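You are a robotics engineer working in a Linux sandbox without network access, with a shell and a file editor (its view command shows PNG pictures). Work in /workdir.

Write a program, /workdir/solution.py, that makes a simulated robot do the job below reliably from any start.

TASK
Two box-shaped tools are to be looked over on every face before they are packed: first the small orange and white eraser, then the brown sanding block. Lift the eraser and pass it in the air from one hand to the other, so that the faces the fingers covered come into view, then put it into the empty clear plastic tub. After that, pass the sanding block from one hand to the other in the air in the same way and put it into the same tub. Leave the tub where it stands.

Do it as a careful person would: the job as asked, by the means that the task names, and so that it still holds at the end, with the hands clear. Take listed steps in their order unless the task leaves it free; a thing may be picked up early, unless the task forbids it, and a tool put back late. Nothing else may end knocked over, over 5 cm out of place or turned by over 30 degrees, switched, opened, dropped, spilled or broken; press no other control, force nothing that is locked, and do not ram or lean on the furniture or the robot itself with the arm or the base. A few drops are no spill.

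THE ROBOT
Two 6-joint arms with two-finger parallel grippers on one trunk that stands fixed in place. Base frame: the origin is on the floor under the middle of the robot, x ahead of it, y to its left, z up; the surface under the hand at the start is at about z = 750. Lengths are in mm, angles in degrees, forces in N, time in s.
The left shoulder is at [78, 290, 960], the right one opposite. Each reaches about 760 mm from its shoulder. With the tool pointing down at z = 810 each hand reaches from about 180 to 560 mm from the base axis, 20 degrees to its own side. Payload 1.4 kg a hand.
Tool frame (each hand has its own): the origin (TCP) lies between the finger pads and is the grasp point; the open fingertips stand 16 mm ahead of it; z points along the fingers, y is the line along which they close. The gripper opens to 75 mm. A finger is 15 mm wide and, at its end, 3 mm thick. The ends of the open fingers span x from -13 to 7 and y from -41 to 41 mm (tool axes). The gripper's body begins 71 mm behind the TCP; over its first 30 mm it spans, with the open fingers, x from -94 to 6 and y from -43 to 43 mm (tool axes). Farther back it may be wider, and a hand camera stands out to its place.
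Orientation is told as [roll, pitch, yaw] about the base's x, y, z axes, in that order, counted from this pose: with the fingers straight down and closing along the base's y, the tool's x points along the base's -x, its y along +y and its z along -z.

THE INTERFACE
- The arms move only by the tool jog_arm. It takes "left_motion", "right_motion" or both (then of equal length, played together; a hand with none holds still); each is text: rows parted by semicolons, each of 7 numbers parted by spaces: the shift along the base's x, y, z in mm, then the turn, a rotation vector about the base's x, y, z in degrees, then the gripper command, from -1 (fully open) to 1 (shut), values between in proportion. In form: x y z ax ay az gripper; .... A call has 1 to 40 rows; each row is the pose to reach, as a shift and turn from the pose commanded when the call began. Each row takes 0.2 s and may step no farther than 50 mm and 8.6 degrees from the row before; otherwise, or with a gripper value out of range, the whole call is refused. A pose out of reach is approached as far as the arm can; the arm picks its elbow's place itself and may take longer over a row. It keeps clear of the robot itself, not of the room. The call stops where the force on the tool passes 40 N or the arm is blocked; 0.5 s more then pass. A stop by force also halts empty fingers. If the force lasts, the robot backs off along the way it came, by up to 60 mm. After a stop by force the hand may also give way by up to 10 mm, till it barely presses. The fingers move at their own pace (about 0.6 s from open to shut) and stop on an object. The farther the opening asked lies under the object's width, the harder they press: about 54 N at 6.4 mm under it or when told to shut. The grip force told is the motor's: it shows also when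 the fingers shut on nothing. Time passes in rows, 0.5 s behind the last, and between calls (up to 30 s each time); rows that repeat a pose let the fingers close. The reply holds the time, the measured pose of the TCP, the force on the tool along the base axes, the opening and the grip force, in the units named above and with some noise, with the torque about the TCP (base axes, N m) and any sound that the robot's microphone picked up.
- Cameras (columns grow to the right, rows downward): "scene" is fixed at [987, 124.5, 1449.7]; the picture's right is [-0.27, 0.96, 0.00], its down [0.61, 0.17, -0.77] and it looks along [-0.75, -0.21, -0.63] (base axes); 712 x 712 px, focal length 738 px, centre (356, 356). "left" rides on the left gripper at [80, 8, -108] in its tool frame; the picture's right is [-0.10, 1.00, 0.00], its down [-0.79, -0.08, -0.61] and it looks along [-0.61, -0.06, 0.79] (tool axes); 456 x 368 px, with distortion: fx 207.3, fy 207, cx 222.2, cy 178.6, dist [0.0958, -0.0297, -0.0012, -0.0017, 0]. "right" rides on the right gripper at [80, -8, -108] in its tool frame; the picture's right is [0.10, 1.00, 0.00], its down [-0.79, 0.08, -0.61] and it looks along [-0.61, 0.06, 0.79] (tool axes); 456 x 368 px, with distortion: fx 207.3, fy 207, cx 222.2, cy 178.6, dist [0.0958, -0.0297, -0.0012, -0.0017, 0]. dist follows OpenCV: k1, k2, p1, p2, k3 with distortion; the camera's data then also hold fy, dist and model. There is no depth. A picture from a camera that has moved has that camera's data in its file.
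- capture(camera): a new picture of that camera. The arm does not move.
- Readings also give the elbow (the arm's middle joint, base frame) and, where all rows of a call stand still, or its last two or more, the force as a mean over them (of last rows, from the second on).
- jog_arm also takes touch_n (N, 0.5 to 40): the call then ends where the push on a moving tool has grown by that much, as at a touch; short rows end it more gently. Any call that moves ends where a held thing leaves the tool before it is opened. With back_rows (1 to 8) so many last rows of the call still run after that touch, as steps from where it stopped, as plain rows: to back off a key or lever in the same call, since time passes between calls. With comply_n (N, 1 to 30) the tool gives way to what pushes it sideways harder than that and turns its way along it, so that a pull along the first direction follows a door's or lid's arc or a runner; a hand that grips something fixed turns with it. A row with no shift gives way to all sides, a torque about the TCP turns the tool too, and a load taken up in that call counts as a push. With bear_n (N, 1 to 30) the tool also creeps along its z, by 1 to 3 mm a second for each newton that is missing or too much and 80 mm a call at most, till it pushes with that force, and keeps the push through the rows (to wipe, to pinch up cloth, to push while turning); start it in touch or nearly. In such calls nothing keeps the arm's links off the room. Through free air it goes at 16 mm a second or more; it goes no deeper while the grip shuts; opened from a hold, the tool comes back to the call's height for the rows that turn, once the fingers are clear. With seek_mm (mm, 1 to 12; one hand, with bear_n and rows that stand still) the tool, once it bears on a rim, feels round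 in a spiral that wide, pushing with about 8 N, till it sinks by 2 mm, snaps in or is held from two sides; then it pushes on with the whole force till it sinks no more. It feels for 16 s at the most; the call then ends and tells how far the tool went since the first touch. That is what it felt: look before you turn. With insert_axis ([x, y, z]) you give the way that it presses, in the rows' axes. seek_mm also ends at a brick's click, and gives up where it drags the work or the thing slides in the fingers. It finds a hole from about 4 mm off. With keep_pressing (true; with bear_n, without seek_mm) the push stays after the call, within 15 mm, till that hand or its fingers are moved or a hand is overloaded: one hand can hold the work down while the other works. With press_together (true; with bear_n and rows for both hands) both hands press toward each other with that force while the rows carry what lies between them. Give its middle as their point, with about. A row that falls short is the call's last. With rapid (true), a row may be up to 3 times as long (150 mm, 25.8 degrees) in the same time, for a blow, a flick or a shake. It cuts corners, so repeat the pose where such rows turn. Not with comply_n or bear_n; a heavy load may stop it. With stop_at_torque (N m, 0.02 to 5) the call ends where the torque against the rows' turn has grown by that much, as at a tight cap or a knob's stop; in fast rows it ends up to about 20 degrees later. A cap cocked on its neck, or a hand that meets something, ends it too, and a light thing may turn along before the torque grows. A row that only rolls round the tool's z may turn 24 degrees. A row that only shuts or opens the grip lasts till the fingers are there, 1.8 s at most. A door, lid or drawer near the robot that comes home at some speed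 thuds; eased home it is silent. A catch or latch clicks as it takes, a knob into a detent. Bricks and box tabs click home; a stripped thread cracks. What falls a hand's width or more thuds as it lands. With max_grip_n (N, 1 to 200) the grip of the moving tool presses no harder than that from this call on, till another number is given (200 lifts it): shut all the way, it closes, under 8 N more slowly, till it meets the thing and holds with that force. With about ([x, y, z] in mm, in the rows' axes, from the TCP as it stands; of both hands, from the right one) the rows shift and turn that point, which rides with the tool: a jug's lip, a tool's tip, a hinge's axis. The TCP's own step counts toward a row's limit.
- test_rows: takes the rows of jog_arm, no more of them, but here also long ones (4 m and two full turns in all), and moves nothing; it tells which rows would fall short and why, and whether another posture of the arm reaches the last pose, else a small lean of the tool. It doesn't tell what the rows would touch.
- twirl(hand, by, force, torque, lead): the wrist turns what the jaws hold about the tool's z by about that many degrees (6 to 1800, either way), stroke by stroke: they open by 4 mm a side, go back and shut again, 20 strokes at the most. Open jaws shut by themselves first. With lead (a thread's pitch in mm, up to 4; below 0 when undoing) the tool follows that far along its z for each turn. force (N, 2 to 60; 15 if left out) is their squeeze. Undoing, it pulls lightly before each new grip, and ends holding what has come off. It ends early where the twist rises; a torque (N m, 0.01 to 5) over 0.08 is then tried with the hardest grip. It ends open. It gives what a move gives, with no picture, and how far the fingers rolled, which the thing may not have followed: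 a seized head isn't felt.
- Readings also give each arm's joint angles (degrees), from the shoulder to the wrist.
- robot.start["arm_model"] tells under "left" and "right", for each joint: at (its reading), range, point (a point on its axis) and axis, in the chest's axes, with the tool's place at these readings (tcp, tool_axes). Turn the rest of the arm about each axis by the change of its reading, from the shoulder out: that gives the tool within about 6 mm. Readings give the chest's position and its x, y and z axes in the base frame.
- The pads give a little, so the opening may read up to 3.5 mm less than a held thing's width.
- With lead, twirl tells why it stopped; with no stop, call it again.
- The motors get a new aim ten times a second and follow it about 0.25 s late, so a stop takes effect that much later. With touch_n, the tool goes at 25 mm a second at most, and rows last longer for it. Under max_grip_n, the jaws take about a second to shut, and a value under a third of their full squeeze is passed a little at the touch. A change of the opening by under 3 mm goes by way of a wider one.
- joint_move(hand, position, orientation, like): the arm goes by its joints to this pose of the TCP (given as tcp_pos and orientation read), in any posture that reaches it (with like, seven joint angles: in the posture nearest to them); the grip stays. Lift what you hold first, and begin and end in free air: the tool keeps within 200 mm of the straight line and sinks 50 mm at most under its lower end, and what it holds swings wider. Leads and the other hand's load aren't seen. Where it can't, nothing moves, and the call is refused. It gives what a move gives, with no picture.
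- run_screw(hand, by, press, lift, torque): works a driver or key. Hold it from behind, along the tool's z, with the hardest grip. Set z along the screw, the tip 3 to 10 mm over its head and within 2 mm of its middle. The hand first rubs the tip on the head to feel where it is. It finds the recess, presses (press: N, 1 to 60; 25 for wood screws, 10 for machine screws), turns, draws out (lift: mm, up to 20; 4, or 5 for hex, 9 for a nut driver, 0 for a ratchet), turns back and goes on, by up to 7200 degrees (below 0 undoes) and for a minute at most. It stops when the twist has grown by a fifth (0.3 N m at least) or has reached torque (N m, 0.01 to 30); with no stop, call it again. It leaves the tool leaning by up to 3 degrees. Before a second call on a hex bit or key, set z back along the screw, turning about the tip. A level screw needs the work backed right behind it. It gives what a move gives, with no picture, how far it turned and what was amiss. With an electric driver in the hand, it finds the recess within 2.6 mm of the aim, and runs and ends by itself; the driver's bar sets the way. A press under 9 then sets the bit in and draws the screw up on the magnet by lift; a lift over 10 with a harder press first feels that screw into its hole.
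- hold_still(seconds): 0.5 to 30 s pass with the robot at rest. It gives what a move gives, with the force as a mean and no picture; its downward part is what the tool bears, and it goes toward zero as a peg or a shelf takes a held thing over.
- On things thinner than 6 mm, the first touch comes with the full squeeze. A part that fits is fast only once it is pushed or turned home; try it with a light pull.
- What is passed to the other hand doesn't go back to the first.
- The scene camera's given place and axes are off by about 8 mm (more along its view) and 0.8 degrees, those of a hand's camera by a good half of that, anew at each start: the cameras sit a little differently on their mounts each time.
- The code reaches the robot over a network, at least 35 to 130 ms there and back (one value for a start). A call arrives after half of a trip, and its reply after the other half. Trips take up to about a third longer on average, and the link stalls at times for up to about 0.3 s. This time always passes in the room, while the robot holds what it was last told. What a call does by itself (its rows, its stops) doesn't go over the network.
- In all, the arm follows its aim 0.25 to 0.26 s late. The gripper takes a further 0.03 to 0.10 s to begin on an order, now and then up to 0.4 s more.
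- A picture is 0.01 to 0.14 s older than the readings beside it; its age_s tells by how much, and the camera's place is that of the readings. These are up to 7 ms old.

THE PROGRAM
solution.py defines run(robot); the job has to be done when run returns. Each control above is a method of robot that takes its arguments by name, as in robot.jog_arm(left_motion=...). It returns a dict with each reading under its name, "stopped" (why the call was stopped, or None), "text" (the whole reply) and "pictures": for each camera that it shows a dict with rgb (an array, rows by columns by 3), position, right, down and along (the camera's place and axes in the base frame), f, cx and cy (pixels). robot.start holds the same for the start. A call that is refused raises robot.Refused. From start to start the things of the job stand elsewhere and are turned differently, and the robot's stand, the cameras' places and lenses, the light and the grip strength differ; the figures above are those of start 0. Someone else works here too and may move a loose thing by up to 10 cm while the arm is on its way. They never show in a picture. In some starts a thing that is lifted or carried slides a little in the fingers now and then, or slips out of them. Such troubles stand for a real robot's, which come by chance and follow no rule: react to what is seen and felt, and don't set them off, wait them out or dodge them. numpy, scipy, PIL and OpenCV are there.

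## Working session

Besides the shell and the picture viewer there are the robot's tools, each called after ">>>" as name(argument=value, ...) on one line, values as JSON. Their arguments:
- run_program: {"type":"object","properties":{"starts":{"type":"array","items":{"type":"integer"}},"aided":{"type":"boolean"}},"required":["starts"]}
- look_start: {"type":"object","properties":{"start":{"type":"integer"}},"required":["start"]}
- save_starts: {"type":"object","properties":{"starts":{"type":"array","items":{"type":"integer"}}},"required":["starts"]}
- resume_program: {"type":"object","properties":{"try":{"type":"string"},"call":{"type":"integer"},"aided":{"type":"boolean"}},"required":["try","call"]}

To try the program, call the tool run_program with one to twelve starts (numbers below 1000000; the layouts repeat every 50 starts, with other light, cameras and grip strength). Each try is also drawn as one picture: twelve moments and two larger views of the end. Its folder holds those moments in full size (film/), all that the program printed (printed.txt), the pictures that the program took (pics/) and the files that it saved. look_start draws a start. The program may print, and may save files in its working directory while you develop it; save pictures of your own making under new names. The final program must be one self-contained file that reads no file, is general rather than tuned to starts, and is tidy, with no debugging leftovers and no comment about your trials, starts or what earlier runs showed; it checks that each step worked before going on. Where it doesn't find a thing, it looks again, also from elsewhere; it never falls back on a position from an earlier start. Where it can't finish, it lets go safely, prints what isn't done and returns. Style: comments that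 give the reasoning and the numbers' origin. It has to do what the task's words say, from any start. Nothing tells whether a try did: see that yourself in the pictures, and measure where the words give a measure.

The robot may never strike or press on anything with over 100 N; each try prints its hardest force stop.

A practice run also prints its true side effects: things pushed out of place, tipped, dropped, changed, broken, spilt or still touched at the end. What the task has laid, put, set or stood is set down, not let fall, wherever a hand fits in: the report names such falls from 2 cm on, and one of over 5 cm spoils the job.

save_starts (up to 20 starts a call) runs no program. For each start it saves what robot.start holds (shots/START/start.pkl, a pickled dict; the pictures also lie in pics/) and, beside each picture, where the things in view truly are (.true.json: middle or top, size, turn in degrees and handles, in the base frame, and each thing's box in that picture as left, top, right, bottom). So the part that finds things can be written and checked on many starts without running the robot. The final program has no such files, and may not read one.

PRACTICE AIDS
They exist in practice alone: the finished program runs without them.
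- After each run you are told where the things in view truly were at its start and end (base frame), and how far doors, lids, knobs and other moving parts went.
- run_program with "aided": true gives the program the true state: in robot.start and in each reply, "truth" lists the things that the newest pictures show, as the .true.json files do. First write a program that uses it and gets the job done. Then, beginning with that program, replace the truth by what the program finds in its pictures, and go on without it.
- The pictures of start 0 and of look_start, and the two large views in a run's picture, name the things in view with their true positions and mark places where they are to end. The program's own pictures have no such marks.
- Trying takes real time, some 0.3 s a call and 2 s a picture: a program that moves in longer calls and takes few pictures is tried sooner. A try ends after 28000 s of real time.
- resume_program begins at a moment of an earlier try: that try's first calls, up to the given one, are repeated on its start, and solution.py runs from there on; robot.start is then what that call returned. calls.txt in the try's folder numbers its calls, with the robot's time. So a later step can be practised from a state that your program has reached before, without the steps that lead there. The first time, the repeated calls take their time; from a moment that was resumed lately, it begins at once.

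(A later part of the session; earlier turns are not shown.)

View /workdir/dev/a.jpg

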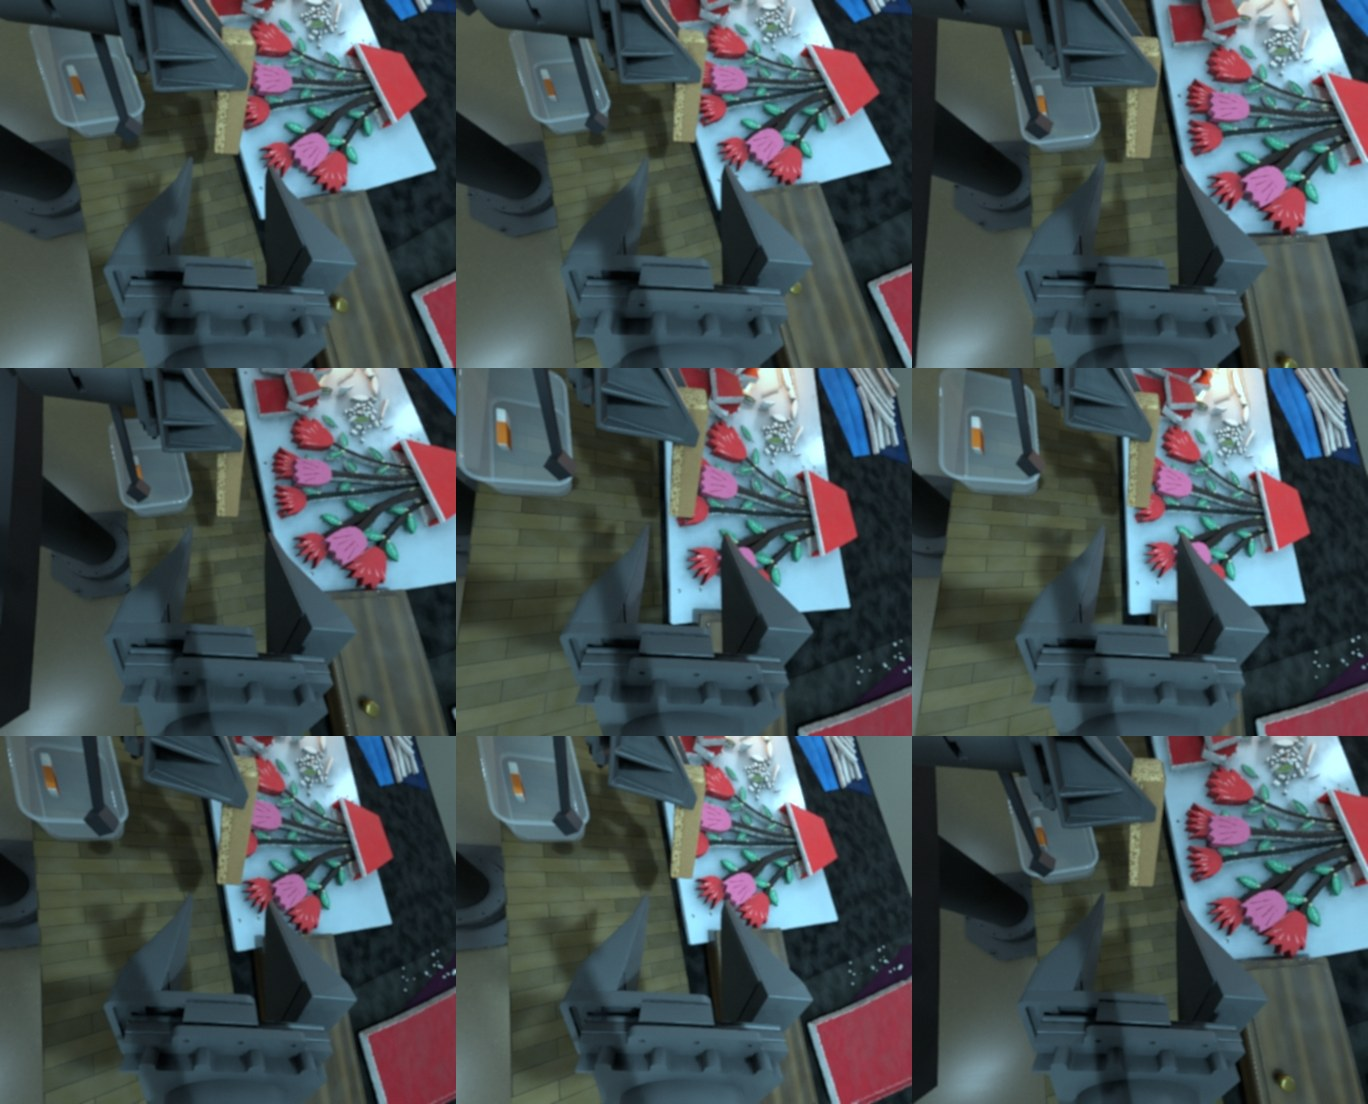

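```bash
cd /workdir; cat src/a_head.py; sed -n 1,330p src/b_vision.py
```

```text
"""Pass an eraser and then a sanding block from hand to hand and set both down in a tub.

One hand picks a box up by its two sides, near one end.  The other takes the free end by
top and bottom, so every face that was covered comes into view, and stands the box in the tub.

The arms are soft and their readings are off by some millimetres and degrees, so each grasp
and each setting down is steered by the camera of the hand that does it: an outline model of
the thing is fitted to the picture, which gives the thing's pose relative to the fingers.

Poses are 4 x 4 matrices in the base frame.  Lengths are in mm, angles in radians (written
as so many DEG).  A box's own axes are x along its length, y across it and z through it.
"""
import contextlib
import itertools

import cv2
import numpy as np
from scipy.ndimage import gaussian_filter1d
from scipy.optimize import differential_evolution
from scipy.spatial.transform import Rotation

DEG = np.pi / 180
X, Y, Z = np.eye(3)
TABLE_Z = 750.0                       # from the robot's description
SIDE = {"left": 1, "right": -1}       # sign of y on each arm's side
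OTHER = {"left": "right", "right": "left"}


class Trouble(Exception):
    """A step did not work; the text says which."""


class Misfit(Trouble):
    """A box does not sit in the fingers as the plan needs it to; nothing else has changed."""


# ---------------------------------------------------------------- poses

def rot(vector):
    vector = np.array(vector, float)
    return Rotation.from_rotvec(vector.reshape(-1, 3)).as_matrix().reshape(vector.shape + (3,))


def rotvec(matrix):
    return Rotation.from_matrix(np.array(matrix[..., :3, :3])).as_rotvec()


def true_axes(rounded):
    """The rotation nearest to axes that were told with few digits."""
    return Rotation.from_matrix(rounded).as_matrix()


def pose(axes=np.eye(3), place=(0, 0, 0)):
    """Pose, or stack of poses, from axes and origin."""
    axes, place = np.asarray(axes, float), np.asarray(place, float)
    result = np.zeros(np.broadcast_shapes(axes.shape[:-2], place.shape[:-1]) + (4, 4))
    result[..., :3, :3], result[..., :3, 3], result[..., 3, 3] = axes, place, 1
    return result


def inverse(p):
    return np.linalg.inv(p)


def carry(p, points):
    """Points given in the frame p (or in each of a stack of frames), told in p's parent frame."""
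    return points @ np.swapaxes(p[..., :3, :3], -1, -2) + p[..., None, :3, 3]


def turned(axis, angle):
    """Pose, or stack of poses, that is a pure turn about an axis."""
    return pose(rot(np.multiply.outer(angle, axis)))


def nudged(p, shift=(0, 0, 0), turn=(0, 0, 0)):
    """p shifted along and turned about the parent's axes; the turn is about p's own origin."""
    return pose(rot(turn) @ p[:3, :3], p[:3, 3] + shift)


def difference(a, b):
    """Shift and turn that take pose a to pose b."""
    return b[:3, 3] - a[:3, 3], rotvec(b[:3, :3] @ a[:3, :3].T)


def apart(a, b):
    """The larger of the distance in mm and the angle in degrees between two poses."""
    shift, turn = difference(a, b)
    return max(np.linalg.norm(shift), np.linalg.norm(turn) / DEG)


def unit(v):
    return v / np.maximum(np.linalg.norm(v, axis=-1, keepdims=True), 1e-9)


def frame(x, z):
    """Axes with this z and with x as near the given one as may be."""
    z = unit(np.array(z, float))
    y = unit(np.cross(z, x))
    return np.column_stack([np.cross(y, z), y, z])


def turn_onto(a, b):
    """Shortest turn that takes the unit vector a to the unit vector b."""
    return unit(np.cross(a, b)) * np.arccos(np.clip(a @ b, -1, 1))


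def angle_about(axis, a, b):
    """Angle of the turn about a unit axis that takes direction a toward b; a and b may be stacks."""
    return np.arctan2(np.cross(a, b) @ axis, (a * b).sum(-1) - (a @ axis) * (b @ axis))


def upper_side(p):
    """Index and direction of the axis of p that points most nearly up."""
    index = int(np.argmax(np.abs(p[2, :3])))
    return index, p[:3, index] * np.sign(p[2, index])


DOWN = np.diag([-1.0, 1.0, -1.0])     # tool axes at orientation [0, 0, 0]
RIGHT_ANGLES = np.rint(Rotation.create_group("O").as_matrix())


def squaring(p, axes):
    """The turn by right angles that, put after p, brings its axes nearest to these."""
    return pose(RIGHT_ANGLES[np.argmax(np.einsum("ij,nij->n", p[:3, :3].T @ axes, RIGHT_ANGLES))])


def shifted(x=0.0, y=0.0, z=0.0):
    """Pose, or stack of poses, that is a pure shift."""
    return pose(place=np.stack(np.broadcast_arrays(x, y, z), -1))


# ---------------------------------------------------------------- the gripper's shape

# Side view of a finger in tool axes: z, x of its slanting back edge, thickness.  The front
# edge is straight, at x = 7.  Tip and body are as described; the rest is measured in pictures.
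FINGER = np.array([(16, -6, 3), (2, -19, 5), (-12, -31, 8), (-25, -43, 14),
                   (-45, -72, 23), (-52, -90, 26), (-71, -94, 26)], float)
FINGER_FRONT, FINGER_TIP = 7.0, 16.0
FULL_OPENING = 75.0

# Edges of the left gripper's fingers as its camera sees them, triangulated from pictures at
# several openings: (side in y, outer or inner edge, corners as x, distance from the pad, z).
# The right gripper is the mirror image.
FINGER_EDGES = (
    (-1, 1, [(6.6, 2.6, 14.2), (7.2, 7.0, -13.1), (6.8, 25.1, -54.9), (6.1, 25.7, -62.0)]),
    (-1, -1, [(-3.7, 0.2, 16.1), (-17.5, 0.1, 1.0), (-41.7, 1.6, -26.6)]),
    (1, 1, [(7.6, 2.0, 15.1), (7.4, 7.3, -13.0), (6.3, 23.9, -50.8), (4.5, 24.9, -68.2)]),
    (1, -1, [(-2.5, -0.1, 13.1), (-16.9, 0.2, -0.2), (-40.8, 1.9, -26.8)]))

# The hand camera, a 20 mm cube standing on its edge, and its stalk: x and z in tool axes.
CAMERA_OUTLINE = ((86, -101), (101, -116), (71, -116), (50, -112), (25, -112))


def corners(low, high):
    return np.array(list(itertools.product(*zip(low, high))), float)


def gripper_pieces(opening):
    """The gripper as convex pieces, each given by its corners in tool axes."""
    pieces = [corners((-94, -45, -101), (FINGER_FRONT, 45, -64))]
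    for side in (-1, 1):
        rings = [[(x, side * (opening / 2 + t), z) for x in (back, FINGER_FRONT) for t in (0, thick)]
                 for z, back, thick in FINGER]
        pieces += [np.array(a + b) for a, b in zip(rings, rings[1:])]
    return pieces


def gripper_points(opening, spacing=9):
    """Points along the gripper's edges in tool axes, the fingertips' eight corners first."""
    zs = np.linspace(FINGER_TIP, FINGER[-1, 0], 1 + int(np.ptp(FINGER[:, 0]) / spacing))
    backs, thicks = (np.interp(-zs, -FINGER[:, 0], FINGER[:, i]) for i in (1, 2))
    points = [(x, side * (opening / 2 + t), z) for z, back, thick in zip(zs, backs, thicks)
              for x in (back, FINGER_FRONT) for t in (0, thick) for side in (-1, 1)]
    points += [(x, y, -71) for x in (-94, -44, FINGER_FRONT) for y in (-43, 0, 43)]
    return np.array(points + [(x, y, z) for x, z in CAMERA_OUTLINE for y in (-19, 19)])


def gripper_distance(points, opening):
    """About how far points in tool axes are from the fingers and the space between them."""
    x, y, z = np.moveaxis(points, -1, 0)
    back, thick = (np.interp(-z, -FINGER[:, 0], FINGER[:, i]) for i in (1, 2))
    return beyond(np.stack([x - FINGER_FRONT, back - x, np.abs(y) - opening / 2 - thick, z - FINGER_TIP], -1))


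# ---------------------------------------------------------------- pictures

ORANGE, PALE, DARK = range(3)


class View:
    """A picture, the pose of its camera, and the colour maps in which edges are sought."""

    def __init__(self, picture, camera):
        self.camera = camera
        self.lens = np.array([[picture["f"], 0, picture["cx"]],
                              [0, picture.get("fy", picture["f"]), picture["cy"]], [0, 0, 1]])
        self.dist = np.array(picture.get("dist", np.zeros(5)), float)
        r, g, b = cv2.split(cv2.GaussianBlur(picture["rgb"].astype(np.float32), (0, 0), 0.6))
        # R - G is two to five times as high on cork and sleeve as on the wood and shows
        # little of the cork's grain; the bound by G - B keeps pure red things out.
        # Blue is low on the wood and high on white rubber and on the tub's plastic.
        orange = np.clip(np.minimum(r - g, 2 * (g - b)), 0, None)
        self.maps = np.array([orange, b, 255 - (r + g + b) / 3])
        self.height, self.width = r.shape
        self.hidden = np.zeros(r.shape, np.uint8)
        self.pivot = None      # a hand camera's pose errs about this point; None for a fixed one
        self.aloft = False     # whether the box that is sought in it is held in the air

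    def depth(self, points):
        return (points - self.camera[:3, 3]) @ self.camera[:3, 2]

    def pixels(self, points):
        local = (points - self.camera[:3, 3]) @ self.camera[:3, :3]
        # The lens formula folds back far outside the picture, so such points are held at its rim.
        flat = local[..., :2] / np.maximum(local[..., 2:], 1.0)
        flat /= np.maximum(np.linalg.norm(flat, axis=-1, keepdims=True) / 1.7, 1)
        x, y = flat[..., 0], flat[..., 1]
        k1, k2, p1, p2, k3 = self.dist
        r2 = x * x + y * y
        gain = 1 + r2 * (k1 + r2 * (k2 + r2 * k3))
        bent = np.stack([x * gain + 2 * p1 * x * y + p2 * (r2 + 2 * x * x),
                         y * gain + 2 * p2 * x * y + p1 * (r2 + 2 * y * y)], -1)
        return bent * np.diag(self.lens)[:2] + self.lens[:2, 2]

    def ray(self, pixel):
        """Line of sight through a pixel, scaled to one mm of depth."""
        flat = cv2.undistortPoints(np.array(pixel, float).reshape(1, 1, 2), self.lens, self.dist)
        return self.camera[:3, :3] @ np.append(flat.ravel(), 1)

    def on_level(self, pixel, z):
        ray = self.ray(pixel)
        return self.camera[:3, 3] + ray * (z - self.camera[2, 3]) / min(ray[2], -1e-3)

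    def cover(self, pieces, margin=2):
        """Mask of what these convex pieces hide, widened by a margin in pixels."""
        mask = np.zeros_like(self.hidden)
        for piece in pieces:
            piece = piece[self.depth(piece) > 10]
            if len(piece) >= 3:
                cv2.fillConvexPoly(mask, cv2.convexHull(np.rint(self.pixels(piece)).astype(np.int32)), 1)
        return cv2.dilate(mask, np.ones((2 * margin + 1,) * 2, np.uint8))

    def clear(self, pixels, mask):
        u, v = np.rint(pixels).astype(int).T
        inside = (u > 2) & (v > 2) & (u < self.width - 3) & (v < self.height - 3)
        return inside & (mask[np.clip(v, 0, self.height - 1), np.clip(u, 0, self.width - 1)] == 0)

    def read(self, colours, pixels):
        """Map values at pixels (samples x places x 2), each sample in its own colour map."""
        values = np.zeros(pixels.shape[:-1], np.float32)
        for colour in np.unique(colours):
            rows = colours == colour
            values[rows] = cv2.remap(self.maps[colour], pixels[rows].astype(np.float32), None,
                                     cv2.INTER_LINEAR, borderMode=cv2.BORDER_REPLICATE)
        return values


# ---------------------------------------------------------------- fitting outlines

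STEP, CREASE, LINE = range(3)     # colour falls outward; colour changes either way; a bright line
LINE_WIDTH = 5.0                  # of the tub's rim and of the seam round its floor, as pictured


class Outline:
    """Points on the edges that a model shows to a camera, in the model's own axes.

    inward leads from each point across the face that it borders, to that face's far edge."""

    def __init__(self):
        self.points, self.along, self.inward = (np.zeros((0, 3)) for _ in range(3))
        self.colour, self.kind = np.zeros(0, int), np.zeros(0, int)

    def add(self, start, end, inward, colour, kind, spacing):
        count = max(2, int(round(np.linalg.norm(end - start) / spacing)))
        share = (np.arange(count)[:, None] + 0.5) / count
        self.points = np.vstack([self.points, start + share * (end - start)])
        self.along = np.vstack([self.along, np.tile(unit(end - start), (count, 1))])
        self.inward = np.vstack([self.inward, np.tile(inward, (count, 1))])
        self.colour = np.append(self.colour, [colour] * count)
        self.kind = np.append(self.kind, [kind] * count)


class Traced:
    """An outline at a pose as it falls in a picture, without the points that are hidden."""

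    def __init__(self, view, model, at, in_front=None):
        outline = model.outline(carry(inverse(at), view.camera[None, :3, 3])[0])
        world = carry(at, outline.points)
        pixels = view.pixels(world)
        mask = view.hidden if in_front is None else view.hidden | view.cover(
            [carry(at, piece) for piece in in_front], 3)
        keep = view.clear(pixels, mask) & (view.depth(world) > 20)
        self.share_shown = keep.mean() if len(keep) else 0.0
        self.points, self.pixels = outline.points[keep], pixels[keep]
        self.colour, self.kind = outline.colour[keep], outline.kind[keep]
        # White rubber is paler than the table, but in the air it may be darker than what is behind it.
        self.either_way = (self.kind == CREASE) | (view.aloft & (self.colour == PALE) & (self.kind == STEP))
        self.along = unit(view.pixels(carry(at, self.points + outline.along[keep])) - self.pixels)
        normal = self.along[:, ::-1] * (1, -1)
        across = ((view.pixels(carry(at, self.points + outline.inward[keep])) - self.pixels)
                  * normal).sum(1)
        self.normal = normal * np.where(across > 0, -1, 1)[:, None]      # points outward
        self.face_width = np.abs(across)
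        self.scale = view.lens[0, 0] / view.depth(world[keep])           # pixels per mm

    def contrast(self, view, shifts):
        """How well the outline, moved by each of these pixel shifts, parts thing from ground."""
        use = self.kind != CREASE
        if use.sum() < 6:
            return np.zeros(len(shifts))
        line = (self.kind[use] == LINE)[:, None]
        reach = np.where(line, LINE_WIDTH * self.scale[use, None], 2.5) * self.normal[use]
        middle = self.pixels[use, None] + shifts
        inner, centre, outer = (view.read(self.colour[use], middle + k * reach[:, None])
                                for k in (-1, 0, 1))
        high = np.where(line, centre, inner)
        low = np.where(line, (inner + outer) / 2, outer)
        # Capped, so that many fair edges count for more than a few strong ones.
        cap = np.where(line, 0.08, np.where(self.colour[use, None] == DARK, 0.04, 0.4))
        least = np.where(self.either_way[use, None], 0, -0.5)
        return np.clip((high - low) / (high + low + 10) / cap, least, 1).mean(0)

    def edges(self, view, radius, any_side=False):
        """For each point: the offset of the best edge along its normal, and that edge's strength.

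        Strength is about 1 for a plain edge and 0 where there is none."""
        line = self.kind == LINE
        pitch = np.where(line, np.maximum(0.5, LINE_WIDTH * self.scale / 8), 0.5)
        count = int(2 * radius) + 12
        offsets = np.arange(-count, count + 1) * pitch[:, None]
        across = self.pixels[:, None] + offsets[..., None] * self.normal[:, None]
        profile = np.mean([view.read(self.colour, across + k * self.along[:, None])
                           for k in (-1.5, 0, 1.5)], 0)
        level = gaussian_filter1d(profile, 4, axis=1)
        fall = -gaussian_filter1d(profile, 1.5, axis=1, order=1)
        ridge = -gaussian_filter1d(profile, 3.5, axis=1, order=2)
        response = np.where(line[:, None], ridge, np.where(self.either_way[:, None], abs(fall), fall))
        plain = np.where(line[:, None], 0.002 * level,
                         np.where((self.colour == DARK)[:, None], 1.5, 0.06 * level + 0.4))
        peak = np.zeros(response.shape, bool)
        peak[:, 1:-1] = (response[:, 1:-1] > response[:, :-2]) & (response[:, 1:-1] >= response[:, 2:])
        steps = np.abs(np.arange(-count, count + 1)) / (2 * radius)
        # An edge nearer to the far side of a narrow face belongs to that side.
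        peak &= (steps <= 1) & ((line | any_side)[:, None] | (offsets > -self.face_width[:, None] / 2))
        best = np.argmax(np.where(peak, response * np.exp(-steps ** 2), -1), 1).clip(1, 2 * count - 1)
        rows = np.arange(len(best))
        a, b, c = (response[rows, best + k] for k in (-1, 0, 1))
        fine = np.clip(0.5 * (a - c) / np.minimum(a - 2 * b + c, -1e-6), -0.5, 0.5)
        strength = np.where(peak[rows, best], np.clip(b / plain[rows, best], 0, 1), 0)
        return offsets[rows, best] + fine * pitch, strength, pitch


def slide(view, model, guesses, reach, sideways=None, in_front=None):
    """The guesses, each moved across the picture by up to reach pixels to where it suits best."""
    spans = (np.arange(-span, span + 1, 2.0) for span in (sideways or reach, reach))
    shifts = np.array(list(itertools.product(*spans)))
    found = []
    for guess in guesses:
        score = Traced(view, model, guess, in_front).contrast(view, shifts)
        middle = guess[:3, 3]
        ray = view.ray(view.pixels(middle) + shifts[np.argmax(score)])
        found.append((score.max(), pose(guess[:3, :3], view.camera[:3, 3] + ray * view.depth(middle))))
    return sorted(found, key=lambda item: -item[0])


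def refine(view, model, at, prior, in_front, radii):
    """Pull a pose onto the picture's edges.  prior(pose) gives its doubts in standard deviations.

    Returns the pose and the share of the outline that then lies on an edge."""
    probes = np.diag([0.05] * 3 + [1e-3] * 3)
    for radius in radii:
        traced = Traced(view, model, at, in_front)
        if len(traced.points) < 12:
            return at, 0.0
        offset, strength, pitch = traced.edges(view, radius)
        target = traced.pixels + offset[:, None] * traced.normal

        def misses(p):
            gaps = ((view.pixels(carry(p, traced.points)) - target) * traced.normal).sum(1)
            return np.concatenate([gaps / (2 * pitch), prior(p)])

        for _ in range(3):
            miss = misses(at)
            slope = np.column_stack([(misses(nudged(at, d[:3], d[3:])) - miss) / d.max() for d in probes])
            weight = np.ones(len(miss))
            weight[:len(offset)] = strength ** 2 / (1 + (miss[:len(offset)] / (0.35 * radius)) ** 2)
            step = -np.linalg.solve(slope.T @ (weight[:, None] * slope) + np.diag([1e-3] * 3 + [1.0] * 3),
                                    slope.T @ (weight * miss))
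            at = nudged(at, step[:3], step[3:])
    traced = Traced(view, model, at, in_front)
    use = traced.kind != CREASE
    if use.sum() < 10:
        return at, 0.0
    # The two edges of a face that is seen edge-on blur into one.
    edge_on = (traced.face_width < 3) & (traced.kind == STEP)
    strength = np.where(edge_on, traced.edges(view, 3, any_side=True)[1], traced.edges(view, 1.5)[1])
    return at, strength[use].mean() * min(1.0, traced.share_shown / 0.3)


def near(guess, shift, turn, axes=np.eye(3)):
    """Prior: the pose is the guess, give or take this shift along and turn about these axes."""
    def prior(p):
        moved, rotated = difference(guess, p)
        return np.concatenate([moved @ axes / shift, rotated @ axes / turn])
    return prior


def resting(view, guess, height):
    """Prior: the thing lies level, with the same side up as the guess and its origin at this height."""
    index, up = upper_side(guess)
    sign = up @ guess[:3, index]
    # The description gives the scene camera's error as 8 mm and 0.8 degrees, a hand's as some
    # mm and 2 to 6 degrees.
    pivot, slack = (view.camera[:3, 3], (8, 1 * DEG)) if view.pivot is None else (view.pivot, (8, 4 * DEG))

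    def prior(p):
        normal = sign * p[:3, index]
        rise = (pivot - p[:3, 3]) @ normal - (pivot[2] - height)
        return np.array([rise / slack[0], normal[0] / slack[1], normal[1] / slack[1]])
    return prior


# ---------------------------------------------------------------- models

def beyond(excess):
    """Signed distance from a box or rectangle, given how far a point is beyond each pair of sides."""
    return np.sqrt((np.maximum(excess, 0) ** 2).sum(-1)) + np.minimum(excess.max(-1), 0)


class Fingers:
    def __init__(self, side, opening):
        self.shape = Outline()
        for finger, outer, edge in FINGER_EDGES:
            sign = finger * SIDE[side]
            points = (np.array(edge) + (0, opening / 2, 0)) * (1, sign, 1)
            for start, end in zip(points, points[1:]):
                self.shape.add(start, end, -20 * outer * sign * Y, DARK, STEP, 2.5)

    def outline(self, eye):
        return self.shape


class Box:
    """A box with rounded edges, made of coloured stretches along its length.

    A stretch is (from x, to x, colour, what its low and high end look like): "face" for an end
    face in the same colour, "edge" where the colour just stops, None where no edge is sought."""

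    def __init__(self, name, size, rounding, stretches):
        self.name, self.size, self.rounding, self.stretches = name, np.array(size, float), rounding, stretches
        self.corners = corners(-self.size / 2, self.size / 2)
        grid = np.array(list(itertools.product(*(np.linspace(-s / 2, s / 2, n)
                                                 for s, n in zip(self.size, (7, 3, 3))))))
        self.points = grid[np.isclose(np.abs(grid), self.size / 2).any(1)]

    def distance(self, local):
        """How far points, given in the box's axes, are from it; below zero inside."""
        return beyond(np.abs(local) - self.size / 2)

    def outline(self, eye):
```

```bash
cd /workdir; sed -n 330,690p src/b_vision.py
```

```text
    def outline(self, eye):
        shape = Outline()
        for low_x, high_x, colour, ends in self.stretches:
            low, high = -self.size / 2, self.size / 2
            low[0], high[0] = low_x, high_x
            faces = [(axis, sign, ends[sign > 0] if axis == 0 else "face")
                     for axis in range(3) for sign in (-1, 1)]
            for pair in itertools.combinations(faces, 2):
                if pair[0][0] != pair[1][0] and pair[0][2] and pair[1][2]:
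                    self._add_edge(shape, eye, low, high, colour, pair)
        return shape

    def _add_edge(self, shape, eye, low, high, colour, pair):
        way = 3 - pair[0][0] - pair[1][0]      # the axis along which the edge runs
        middle, normals, shown, core = (low + high) / 2, [], [], np.zeros(3)
        for axis, sign, look in pair:
            middle[axis] = high[axis] if sign > 0 else low[axis]
            normals.append(sign * np.eye(3)[axis])
            shown.append(look == "face" and sign * (eye[axis] - middle[axis]) > 0)
            core -= self.rounding * normals[-1]
        if not any(shown):
            return
        along = np.eye(3)[way]
        if all(shown):
            bulge = unit(normals[0] + normals[1])
        else:                           # the line of sight grazes the rounded edge
            bulge = unit(np.cross(along, eye - middle))
            bulge *= np.sign(bulge @ (normals[0] + normals[1]))
        if pair[0][2] == "face":
            middle = middle + core + self.rounding * bulge
        # Of two faces that meet in a crease, the narrower in the picture bounds the search.
        widths = [(high - low)[pair[1 - i][0]] for i in (0, 1)]
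        seen = [widths[i] * (unit(eye - middle) @ normals[i]) if shown[i] else np.inf for i in (0, 1)]
        face = int(np.argmin(seen))
        half = along * ((high - low)[way] / 2 - self.rounding - 1)
        # The short edges alone tell where along its length the box is, so they get points more densely.
        shape.add(middle - half, middle + half, -normals[1 - face] * widths[face], colour,
                  CREASE if all(shown) else STEP, self.size[0] / (56 if way else 28))


# Sizes are those of the things; rounding and the sleeve's ends are measured in pictures.
ERASER = Box("eraser", (62, 22, 12), 0.8,
             [(-29.5, 9.0, ORANGE, ("edge", "edge")), (9.0, 31.0, PALE, (None, "face"))])
BLOCK = Box("sanding block", (110, 62, 30), 2.5, [(-55.0, 55.0, ORANGE, ("face", "face"))])


class Tub:
    """The tub, with its origin under the middle of its floor and x along its length."""
    name = "tub"
    HEIGHT, FLOOR = 70.0, 4.0
    # Half length, half width, corner radius and height of the two pale lines, as pictured.
    RIM, SEAM = (92.5, 62.5, 21.0, 68.0), (82.0, 52.0, 15.0, 2.0)

    def __init__(self):
        self.shape = Outline()
        for line, spacing in ((self.RIM, 7), (self.SEAM, 14)):
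            ring = self.ring(line)
            for start, end in zip(ring, np.roll(ring, -1, 0)):
                self.shape.add(start, end, -(start + end) * (0.1, 0.1, 0), PALE, LINE, spacing)

    @staticmethod
    def ring(line):
        length, width, radius, z = line
        points = []
        for quarter, (sx, sy) in enumerate(((1, 1), (-1, 1), (-1, -1), (1, -1))):
            for angle in (90 * quarter + np.array([0, 45, 90])) * DEG:
                points.append((sx * (length - radius) + radius * np.cos(angle),
                               sy * (width - radius) + radius * np.sin(angle), z))
        return np.array(points)

    def outline(self, eye):
        return self.shape

    def distance(self, local, inside=False):
        """How far points that are to stay inside (or outside) are from the wall; below zero past it."""
        seam, rim = np.array(self.SEAM[:3]), np.array(self.RIM[:3]) - LINE_WIDTH / 2
        wall = seam + np.clip(local[..., 2:] / self.HEIGHT, 0, 1) * (rim - seam)
        out = beyond(np.abs(local[..., :2]) - wall[..., :2] + wall[..., 2:]) - wall[..., 2]
        return beyond(np.stack([-out if inside else out - LINE_WIDTH, local[..., 2] - self.HEIGHT], -1))


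class Board:
    """The pale board along the far side of the table, with its origin on the table under its near edge."""
    name = "board"
    # Distance behind the edge and height of the board and of what lies on it, triangulated from pictures.
    STEPS = ((0, 33), (15, 50), (25, 80))
    UNDERSIDE = 23.0
    TABLE_DEPTH = 300.0               # from the table's near edge to the board's, likewise

    def distance(self, local):
        return np.min([beyond(np.stack([back - local[..., 0], local[..., 2] - top], -1))
                       for back, top in self.STEPS], 0)


TUB, BOARD = Tub(), Board()


# ---------------------------------------------------------------- finding things

AREA = ((230, -620), (780, 620))      # x and y of what the two arms can reach on the table
# Share of an outline that must lie on edges: where the thing is expected, where it is the
# best of a search, and for a search to end at once.
SEEN, FAIR, SURE = 0.6, 0.7, 0.8


def in_area(point):
    return bool(np.all(point[:2] > AREA[0]) and np.all(point[:2] < AREA[1]))


def orange_spots(view, box):
    """Pixels at the middle of orange patches of about this box's size, cut at many levels."""
    smooth = cv2.GaussianBlur(view.maps[ORANGE], (0, 0), 1.0) * (view.hidden == 0)
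    length = box.stretches[0][1] - box.stretches[0][0]
    spots = []
    for level in np.geomspace(110, 9, 12):
        _, _, stats, middles = cv2.connectedComponentsWithStats((smooth > level).astype(np.uint8))
        for index in np.flatnonzero(stats[1:, cv2.CC_STAT_AREA] > 40) + 1:
            place = view.on_level(middles[index], TABLE_Z + box.size[2] / 2)
            scale = view.lens[0, 0] / max(view.depth(place), 1)
            share = stats[index, cv2.CC_STAT_AREA] / scale ** 2 / (length * box.size[1])
            if in_area(place) and 0.25 < share < 2.0 and all(
                    np.linalg.norm(middles[index] - spot) > 0.15 * length * scale for spot in spots):
                spots.append(middles[index])
    return spots


def track(view, model, guess, prior, reach=0, in_front=None):
    """Fit a thing that is within reach mm of the guess: (quality, pose)."""
    def fit_from(start, first_radii):
        at, quality = refine(view, model, start, prior, in_front, first_radii + (4, 3, 2, 2, 1.5))
        # A fit that goes far against what is known is a look-alike.
        return quality - 0.15 * max(0.0, np.abs(prior(at)).max() - 2.5), at

    starts = [guess]
    if reach:
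        facing = guess[:3, np.argmax(np.abs(view.camera[:3, 2] @ guess[:3, :3]))]
        pixels = int(np.clip(reach * view.lens[0, 0] / max(view.depth(guess[:3, 3]), 1), 4, 50))
        tries = [nudged(guess, turn=angle * DEG * facing) for angle in (-8, -4, 0, 4, 8)]
        starts += [at for _, at in slide(view, model, tries, pixels, in_front=in_front)[:2]]
    # A wide first search mends a guess that is off in depth; a narrow one is not led astray by clutter.
    quality, best = best_of(fit_from(at, radii) for at in starts for radii in ((6,), (20, 14, 9, 6)))
    if reach and quality < SURE:
        # An edge may have caught on its neighbour; a jolt along the thing or the line of sight frees it.
        sight = unit(best[:3, 3] - view.camera[:3, 3])
        jolts = [along * best[:3, 0] + depth * sight for along in (-12, -6, 0, 6, 12) for depth in (-12, 0, 12)]
        return best_of([(quality, best)] + [fit_from(nudged(best, jolt), ()) for jolt in jolts])
    return quality, best


def best_of(fits):
    return max(fits, key=lambda fit: fit[0], default=(0.0, None))


def likeliest(fits):
    """The best fit of a box; of two that are about as good, the one in which it lies flatter."""
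    return max(fits, key=lambda fit: fit[0] + 0.04 * upper_side(fit[1])[0], default=(0.0, None))


def refind_box(view, box, guess, floor):
    """Fit a box near a guess from afar, which may have mistaken flat for on its side."""
    fits = []
    for roll in (0, 90 * DEG):
        at = guess @ turned(X, roll)
        at[2, 3] = floor + box.size[upper_side(at)[0]] / 2
        fits.append(track(view, box, at, resting(view, at, at[2, 3]), 30))
    return likeliest(fits)


def find_offered(view, box, guess, reach, in_front):
    """Fit a box that the other hand holds out: (quality, pose).

    reach tells how many mm it may be from the guess, across the picture and in depth."""
    def likeliest_of(tries, pixels, count):
        found = [(score * likeness(view, box, at, in_front), at)
                 for score, at in slide(view, box, tries, pixels, in_front=in_front)]
        return [at for _, at in sorted(found, key=lambda item: -item[0])[:count]]

    def doubt(at):
        off = difference(guess, at)[0] @ axes / (reach[0], reach[0], reach[1])
        return 0.2 * max(0.0, np.linalg.norm(off) - 0.5) ** 2

    # First the place in the picture, cell by cell, since clutter may have stronger edges; then depth and turn.
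    axes = frame(view.camera[:3, 0], guess[:3, 3] - view.camera[:3, 3])
    cells = 28 * np.arange(-(reach[0] // 28), reach[0] // 28 + 1)
    places = likeliest_of([nudged(guess, axes @ shift) for shift in itertools.product(
        cells, cells, reach[1] * np.array([-0.6, 0, 0.6]))], 16, 4)
    starts = likeliest_of([nudged(at, depth * unit(at[:3, 3] - view.camera[:3, 3]), angle * DEG * axes[:, 2])
                           for at in places for depth in (-20, 0, 20) for angle in (-7, 0, 7)], 6, 4)
    fits = [track(view, box, at, near(pose(guess[:3, :3], at[:3, 3]), 20, 5 * DEG), 8, in_front)
            for at in starts + [guess]]
    return best_of((quality * likeness(view, box, at, in_front) - doubt(at), at) for quality, at in fits)


def sleeve_moves(view, before, at):
    """By how many pixels points on the ends of the held eraser's sleeve have moved since an earlier picture."""
    traced = Traced(view, ERASER, at)
    (now, plain, _), (then, was_plain, _) = (traced.edges(v, 8, any_side=True) for v in (view, before))
    ends = (traced.colour == ORANGE) & np.isin(traced.points[:, 0], ERASER.stretches[0][:2])
    return np.abs(now - then)[ends & (plain > 0.8) & (was_plain > 0.8)]


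def grain_moves(view, before, at):
    """By how many pixels patches of the held block's grain have moved up or down since an earlier picture."""
    half, reach = 8, 12
    inside = (view.cover([carry(at, BLOCK.corners)], 0) > view.hidden).astype(np.uint8)
    inside = cv2.erode(inside, np.ones((2 * half - 1,) * 2), borderValue=0)
    # The logarithm, less its local mean, does not depend on the light.
    logs = (np.log(265 - v.maps[DARK]) for v in (view, before))
    now, then = (cv2.copyMakeBorder(v - cv2.GaussianBlur(v, (0, 0), 2), *4 * [reach + half], cv2.BORDER_CONSTANT)
                 for v in logs)
    spots = cv2.goodFeaturesToTrack(then[reach + half:-reach - half, reach + half:-reach - half], 40, 0.1, half,
                                    mask=inside, blockSize=half)
    moves = []
    for u, v in [] if spots is None else spots[:, 0].astype(int):
        window = np.s_[v:v + 2 * (reach + half), u:u + 2 * (reach + half)]
        patch = then[window][reach:-reach, reach:-reach]
        _, best, _, where = cv2.minMaxLoc(cv2.matchTemplate(now[window], patch, cv2.TM_CCOEFF_NORMED))
        if best > 0.7:
            moves.append(abs(where[1] - reach))
    return moves


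def looks_the_same(view, before, box, at):
    """Whether a held box lies at the same pixels as in an earlier picture, whatever is behind it.

    A slide of 2 mm shows as about 2 pixels on the eraser and 4 on the block, which is nearer to the camera."""
    moves, most = (sleeve_moves(view, before, at), 2) if box is ERASER else (grain_moves(view, before, at), 4)
    looks_the_same.moves = np.round(sorted(moves), 1) #dev
    return len(moves) >= 5 and np.percentile(moves, 80) <= most


def refit_held(view, tool, box, held):
    """Where a box sits between the pads, which leave it free only to slide and turn in their plane.

    Returns (quality, pose in tool axes)."""
    def swung(angle, deeper=0):
        """Its weight draws it out of the fingers and turns it about the patch that the pads press."""
        return tool @ shifted(z=8 + deeper) @ turned(Y, -angle * DEG) @ shifted(z=-8) @ held

    fits = []
    for swing in (0, 25, 50, 75):
        # A box that swings till it hangs by its end may also slide by a quarter of its length.
        drawn = swing / 90 * box.size[0] / 4
        prior = near(swung(swing, drawn / 2), np.array([6, 1, 6]), np.array([1, 8, 1]) * DEG, tool[:3, :3])
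        tries = [swung(swing + angle, deeper) for angle in (-7, 0, 7, 14) for deeper in np.arange(0, 13 + drawn, 6)]
        starts = [tool @ centred(inverse(tool) @ at) for _, at in slide(view, box, tries, 16, 4)[:4]]
        fits += [refine(view, box, at, prior, None, (8, 6, 4, 3, 2, 2, 1.5)) for at in starts + [swung(swing)]]
    # A small slide is far likelier than a large one, and a turn against its weight is a false fit.
    quality, at = best_of((quality - min((apart(at, swung(0)) / 30) ** 2, 0.2), at) for at, quality in fits
                          if difference(swung(0), at)[1] @ tool[:3, 1] < 7 * DEG)
    return quality, centred(inverse(tool) @ at) if quality else held


def centred(held):
    """A box's pose in tool axes as the shut pads leave it: midway between them and square to them."""
    across = held[:3, np.argmax(np.abs(held[1, :3]))]
    return pose(rot(turn_onto(across * np.sign(across[1]), Y)) @ held[:3, :3], held[:3, 3] * (1, 0, 1))


def likeness(view, box, at, in_front=()):
    """From 0 to 1: whether the box at this pose is more orange than its surroundings, and a pale stretch paler."""
    shown = (view.hidden | view.cover([carry(at, piece) for piece in in_front])) == 0
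    outer, wide = (view.cover([carry(at, box.corners)], margin) for margin in (2, 8))
    orange, *pale = (view.cover([carry(at, corners((low, *-box.size[1:] / 2), (high, *box.size[1:] / 2)))], 0) & shown
                     for low, high, _, _ in box.stretches)
    around = (wide > outer) & shown
    if not orange.any() or not around.any():
        return 0.0
    filled = np.mean(view.maps[ORANGE][orange > 0] > 1.2 * np.median(view.maps[ORANGE][around]) + 4)
    # In the same light, white rubber has over twice the sleeve's blue.  Most of its faces may be
    # in shadow, so its bright quarter counts; a sliver of it tells nothing.
    paler = [np.percentile(view.maps[PALE][part > orange], 75) / (np.median(view.maps[PALE][orange > 0]) + 1)
             for part in pale if (part > orange).sum() > 25]
    return min(1.0, filled / 0.7, *(max(ratio - 1, 0) / 0.6 for ratio in paler))


def find_box(view, box, ruled_out=()):
    """Best fit of a box that lies flat, on a long side or on an end: (quality, pose)."""
    stretch = (box.stretches[0][0] + box.stretches[0][1]) / 2
    turns = np.arange(0, 180 if stretch == 0 else 360, 15) * DEG

    def credit(at):
        """Clutter, above all at the picture's rim, has outlines that fit as well as the true one."""
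        return likeness(view, box, at) * min(1.0, Traced(view, box, at).share_shown / 0.8)

    guesses = []
    for spot in orange_spots(view, box):
        for lying in (np.eye(3), rot(90 * DEG * X), rot(90 * DEG * Y)):
            height = TABLE_Z + np.abs(lying[2]) @ box.size / 2
            place = view.on_level(spot, height + stretch * lying[2, 0])
            tries = [pose(rot(turn * Z) @ lying, place) @ pose(place=-stretch * X) for turn in turns]
            reach = 2 * int(np.clip(box.size[0] / 16 * view.lens[0, 0] / view.depth(place), 2, 10))
            guesses += [(score * credit(at), at, height)
                        for score, at in slide(view, box, tries, reach)[:2]
                        if all(np.linalg.norm(at[:2, 3] - place) > 25 for place in ruled_out)]
    guesses.sort(key=lambda item: -item[0])
    fits = [track(view, box, at, resting(view, at, height)) for _, at, height in guesses[:6]]
    return likeliest((quality * credit(at), at) for quality, at in fits)


def find_tub(view, guess=None, reach=60):
    """Best fit of the tub, anywhere or within reach of a guess: (quality, pose).

    Its rim is first sought in a plan view at rim height."""
    def allowed(places):
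        return guess is None or np.linalg.norm(places[..., :2] - guess[:2, 3], axis=-1) < reach

    cell = 2.5
    xs, ys = (np.arange(AREA[0][i] - 60, AREA[1][i], cell) for i in (0, 1))
    grid = np.stack(np.broadcast_arrays(xs[:, None], ys, TABLE_Z + TUB.RIM[3]), -1)
    pixels = view.pixels(grid)
    plan = np.log(view.read(np.full(len(xs), PALE), pixels) + 15)
    lines = cv2.morphologyEx(cv2.GaussianBlur(plan, (0, 0), 0.8), cv2.MORPH_TOPHAT, np.ones((7, 7)))
    lines = np.minimum(lines, 0.15) * view.clear(pixels.reshape(-1, 2), view.hidden).reshape(lines.shape)
    guesses = []
    for turn in np.arange(0, 180, 6) * DEG:
        ring = np.rint((TUB.ring(TUB.RIM) @ rot(turn * Z).T)[:, ::-1][:, 1:] / cell + 50).astype(np.int32)
        thin, wide = (cv2.polylines(np.zeros((101, 101), np.float32), [ring], True, 1, w) for w in (2, 8))
        score = cv2.filter2D(lines, -1, thin / thin.sum() - wide / wide.sum(), borderType=cv2.BORDER_CONSTANT)
        score *= allowed(grid)
        for _ in range(2):
            i, j = np.unravel_index(np.argmax(score), score.shape)
            guesses.append((score[i, j], pose(rot(turn * Z), (xs[i], ys[j], TABLE_Z))))
            score[max(i - 12, 0):i + 12, max(j - 12, 0):j + 12] = 0
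    guesses.sort(key=lambda item: -item[0])
    fits = [track(view, TUB, at, resting(view, at, TABLE_Z)) for _, at in guesses[:6]]
    if guess is None:
        # A few lines at the picture's rim may fit a small part of the tub by chance.
        return best_of((quality * min(1.0, Traced(view, TUB, at).share_shown / 0.5), at) for quality, at in fits)
    fits.append(track(view, TUB, guess, resting(view, guess, TABLE_Z), reach / 2))
    return best_of(fit for fit in fits if allowed(fit[1][:3, 3]))


def find_board(view, site, reach, width):
    """The board's pose, if a long step from dark to pale crosses the x axis of site within reach; else None."""
    xs, ys = np.arange(-reach, reach, 2.0), np.arange(-width / 2, width / 2, 5.0)
    # From the robot's side the board's pale flank shows, so there the step is at its lower edge.
    height = BOARD.UNDERSIDE if (inverse(site) @ view.camera)[0, 3] < 0 else BOARD.STEPS[0][1]
    pixels = view.pixels(carry(site, np.stack(np.broadcast_arrays(xs[:, None], ys, height), -1)))
    plan = np.log(view.read(np.full(len(xs), PALE), pixels) + 15)
    shown = view.clear(pixels.reshape(-1, 2), view.hidden).reshape(plan.shape)
    shown = shown[4:] & shown[:-4]
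    # In blue the board is over twice as bright as the wood, and the tub's plastic is not.
    steps = (np.clip((plan[4:] - plan[:-4]) / np.log(2.5), 0, 1) ** 2 * shown).sum(1) / np.maximum(shown.sum(1), 12)
    best = np.argmax(gaussian_filter1d(steps, 1))
    return site @ shifted(x=xs[best + 2]) if steps[best] > 0.35 else None


def fit_mount(picture, given, side, opening):
    """Where a hand's camera truly sits in tool axes, from the fingers in its picture.

    Returns (quality, mount).  The given mount is off by about 4 mm and half a degree, so the
    search goes out to 16 mm in each direction, in steps that the outline's fit can bridge."""
    view, fingers = View(picture, given), Fingers(side, opening)
    spread = pose(place=np.array(list(itertools.product(np.arange(-16, 17, 4), repeat=3))) @ given[:3, :3].T)
    doubt = near(given, 4, 0.5 * DEG)
    fits = [refine(view, fingers, at, lambda p: doubt(inverse(p) @ given), None, (4, 3, 2, 1.5, 1.5))
            for _, at in slide(view, fingers, spread, 4)[:5]]
    at, quality = max(fits, key=lambda fit: fit[1])
    return quality, inverse(at) @ given
```

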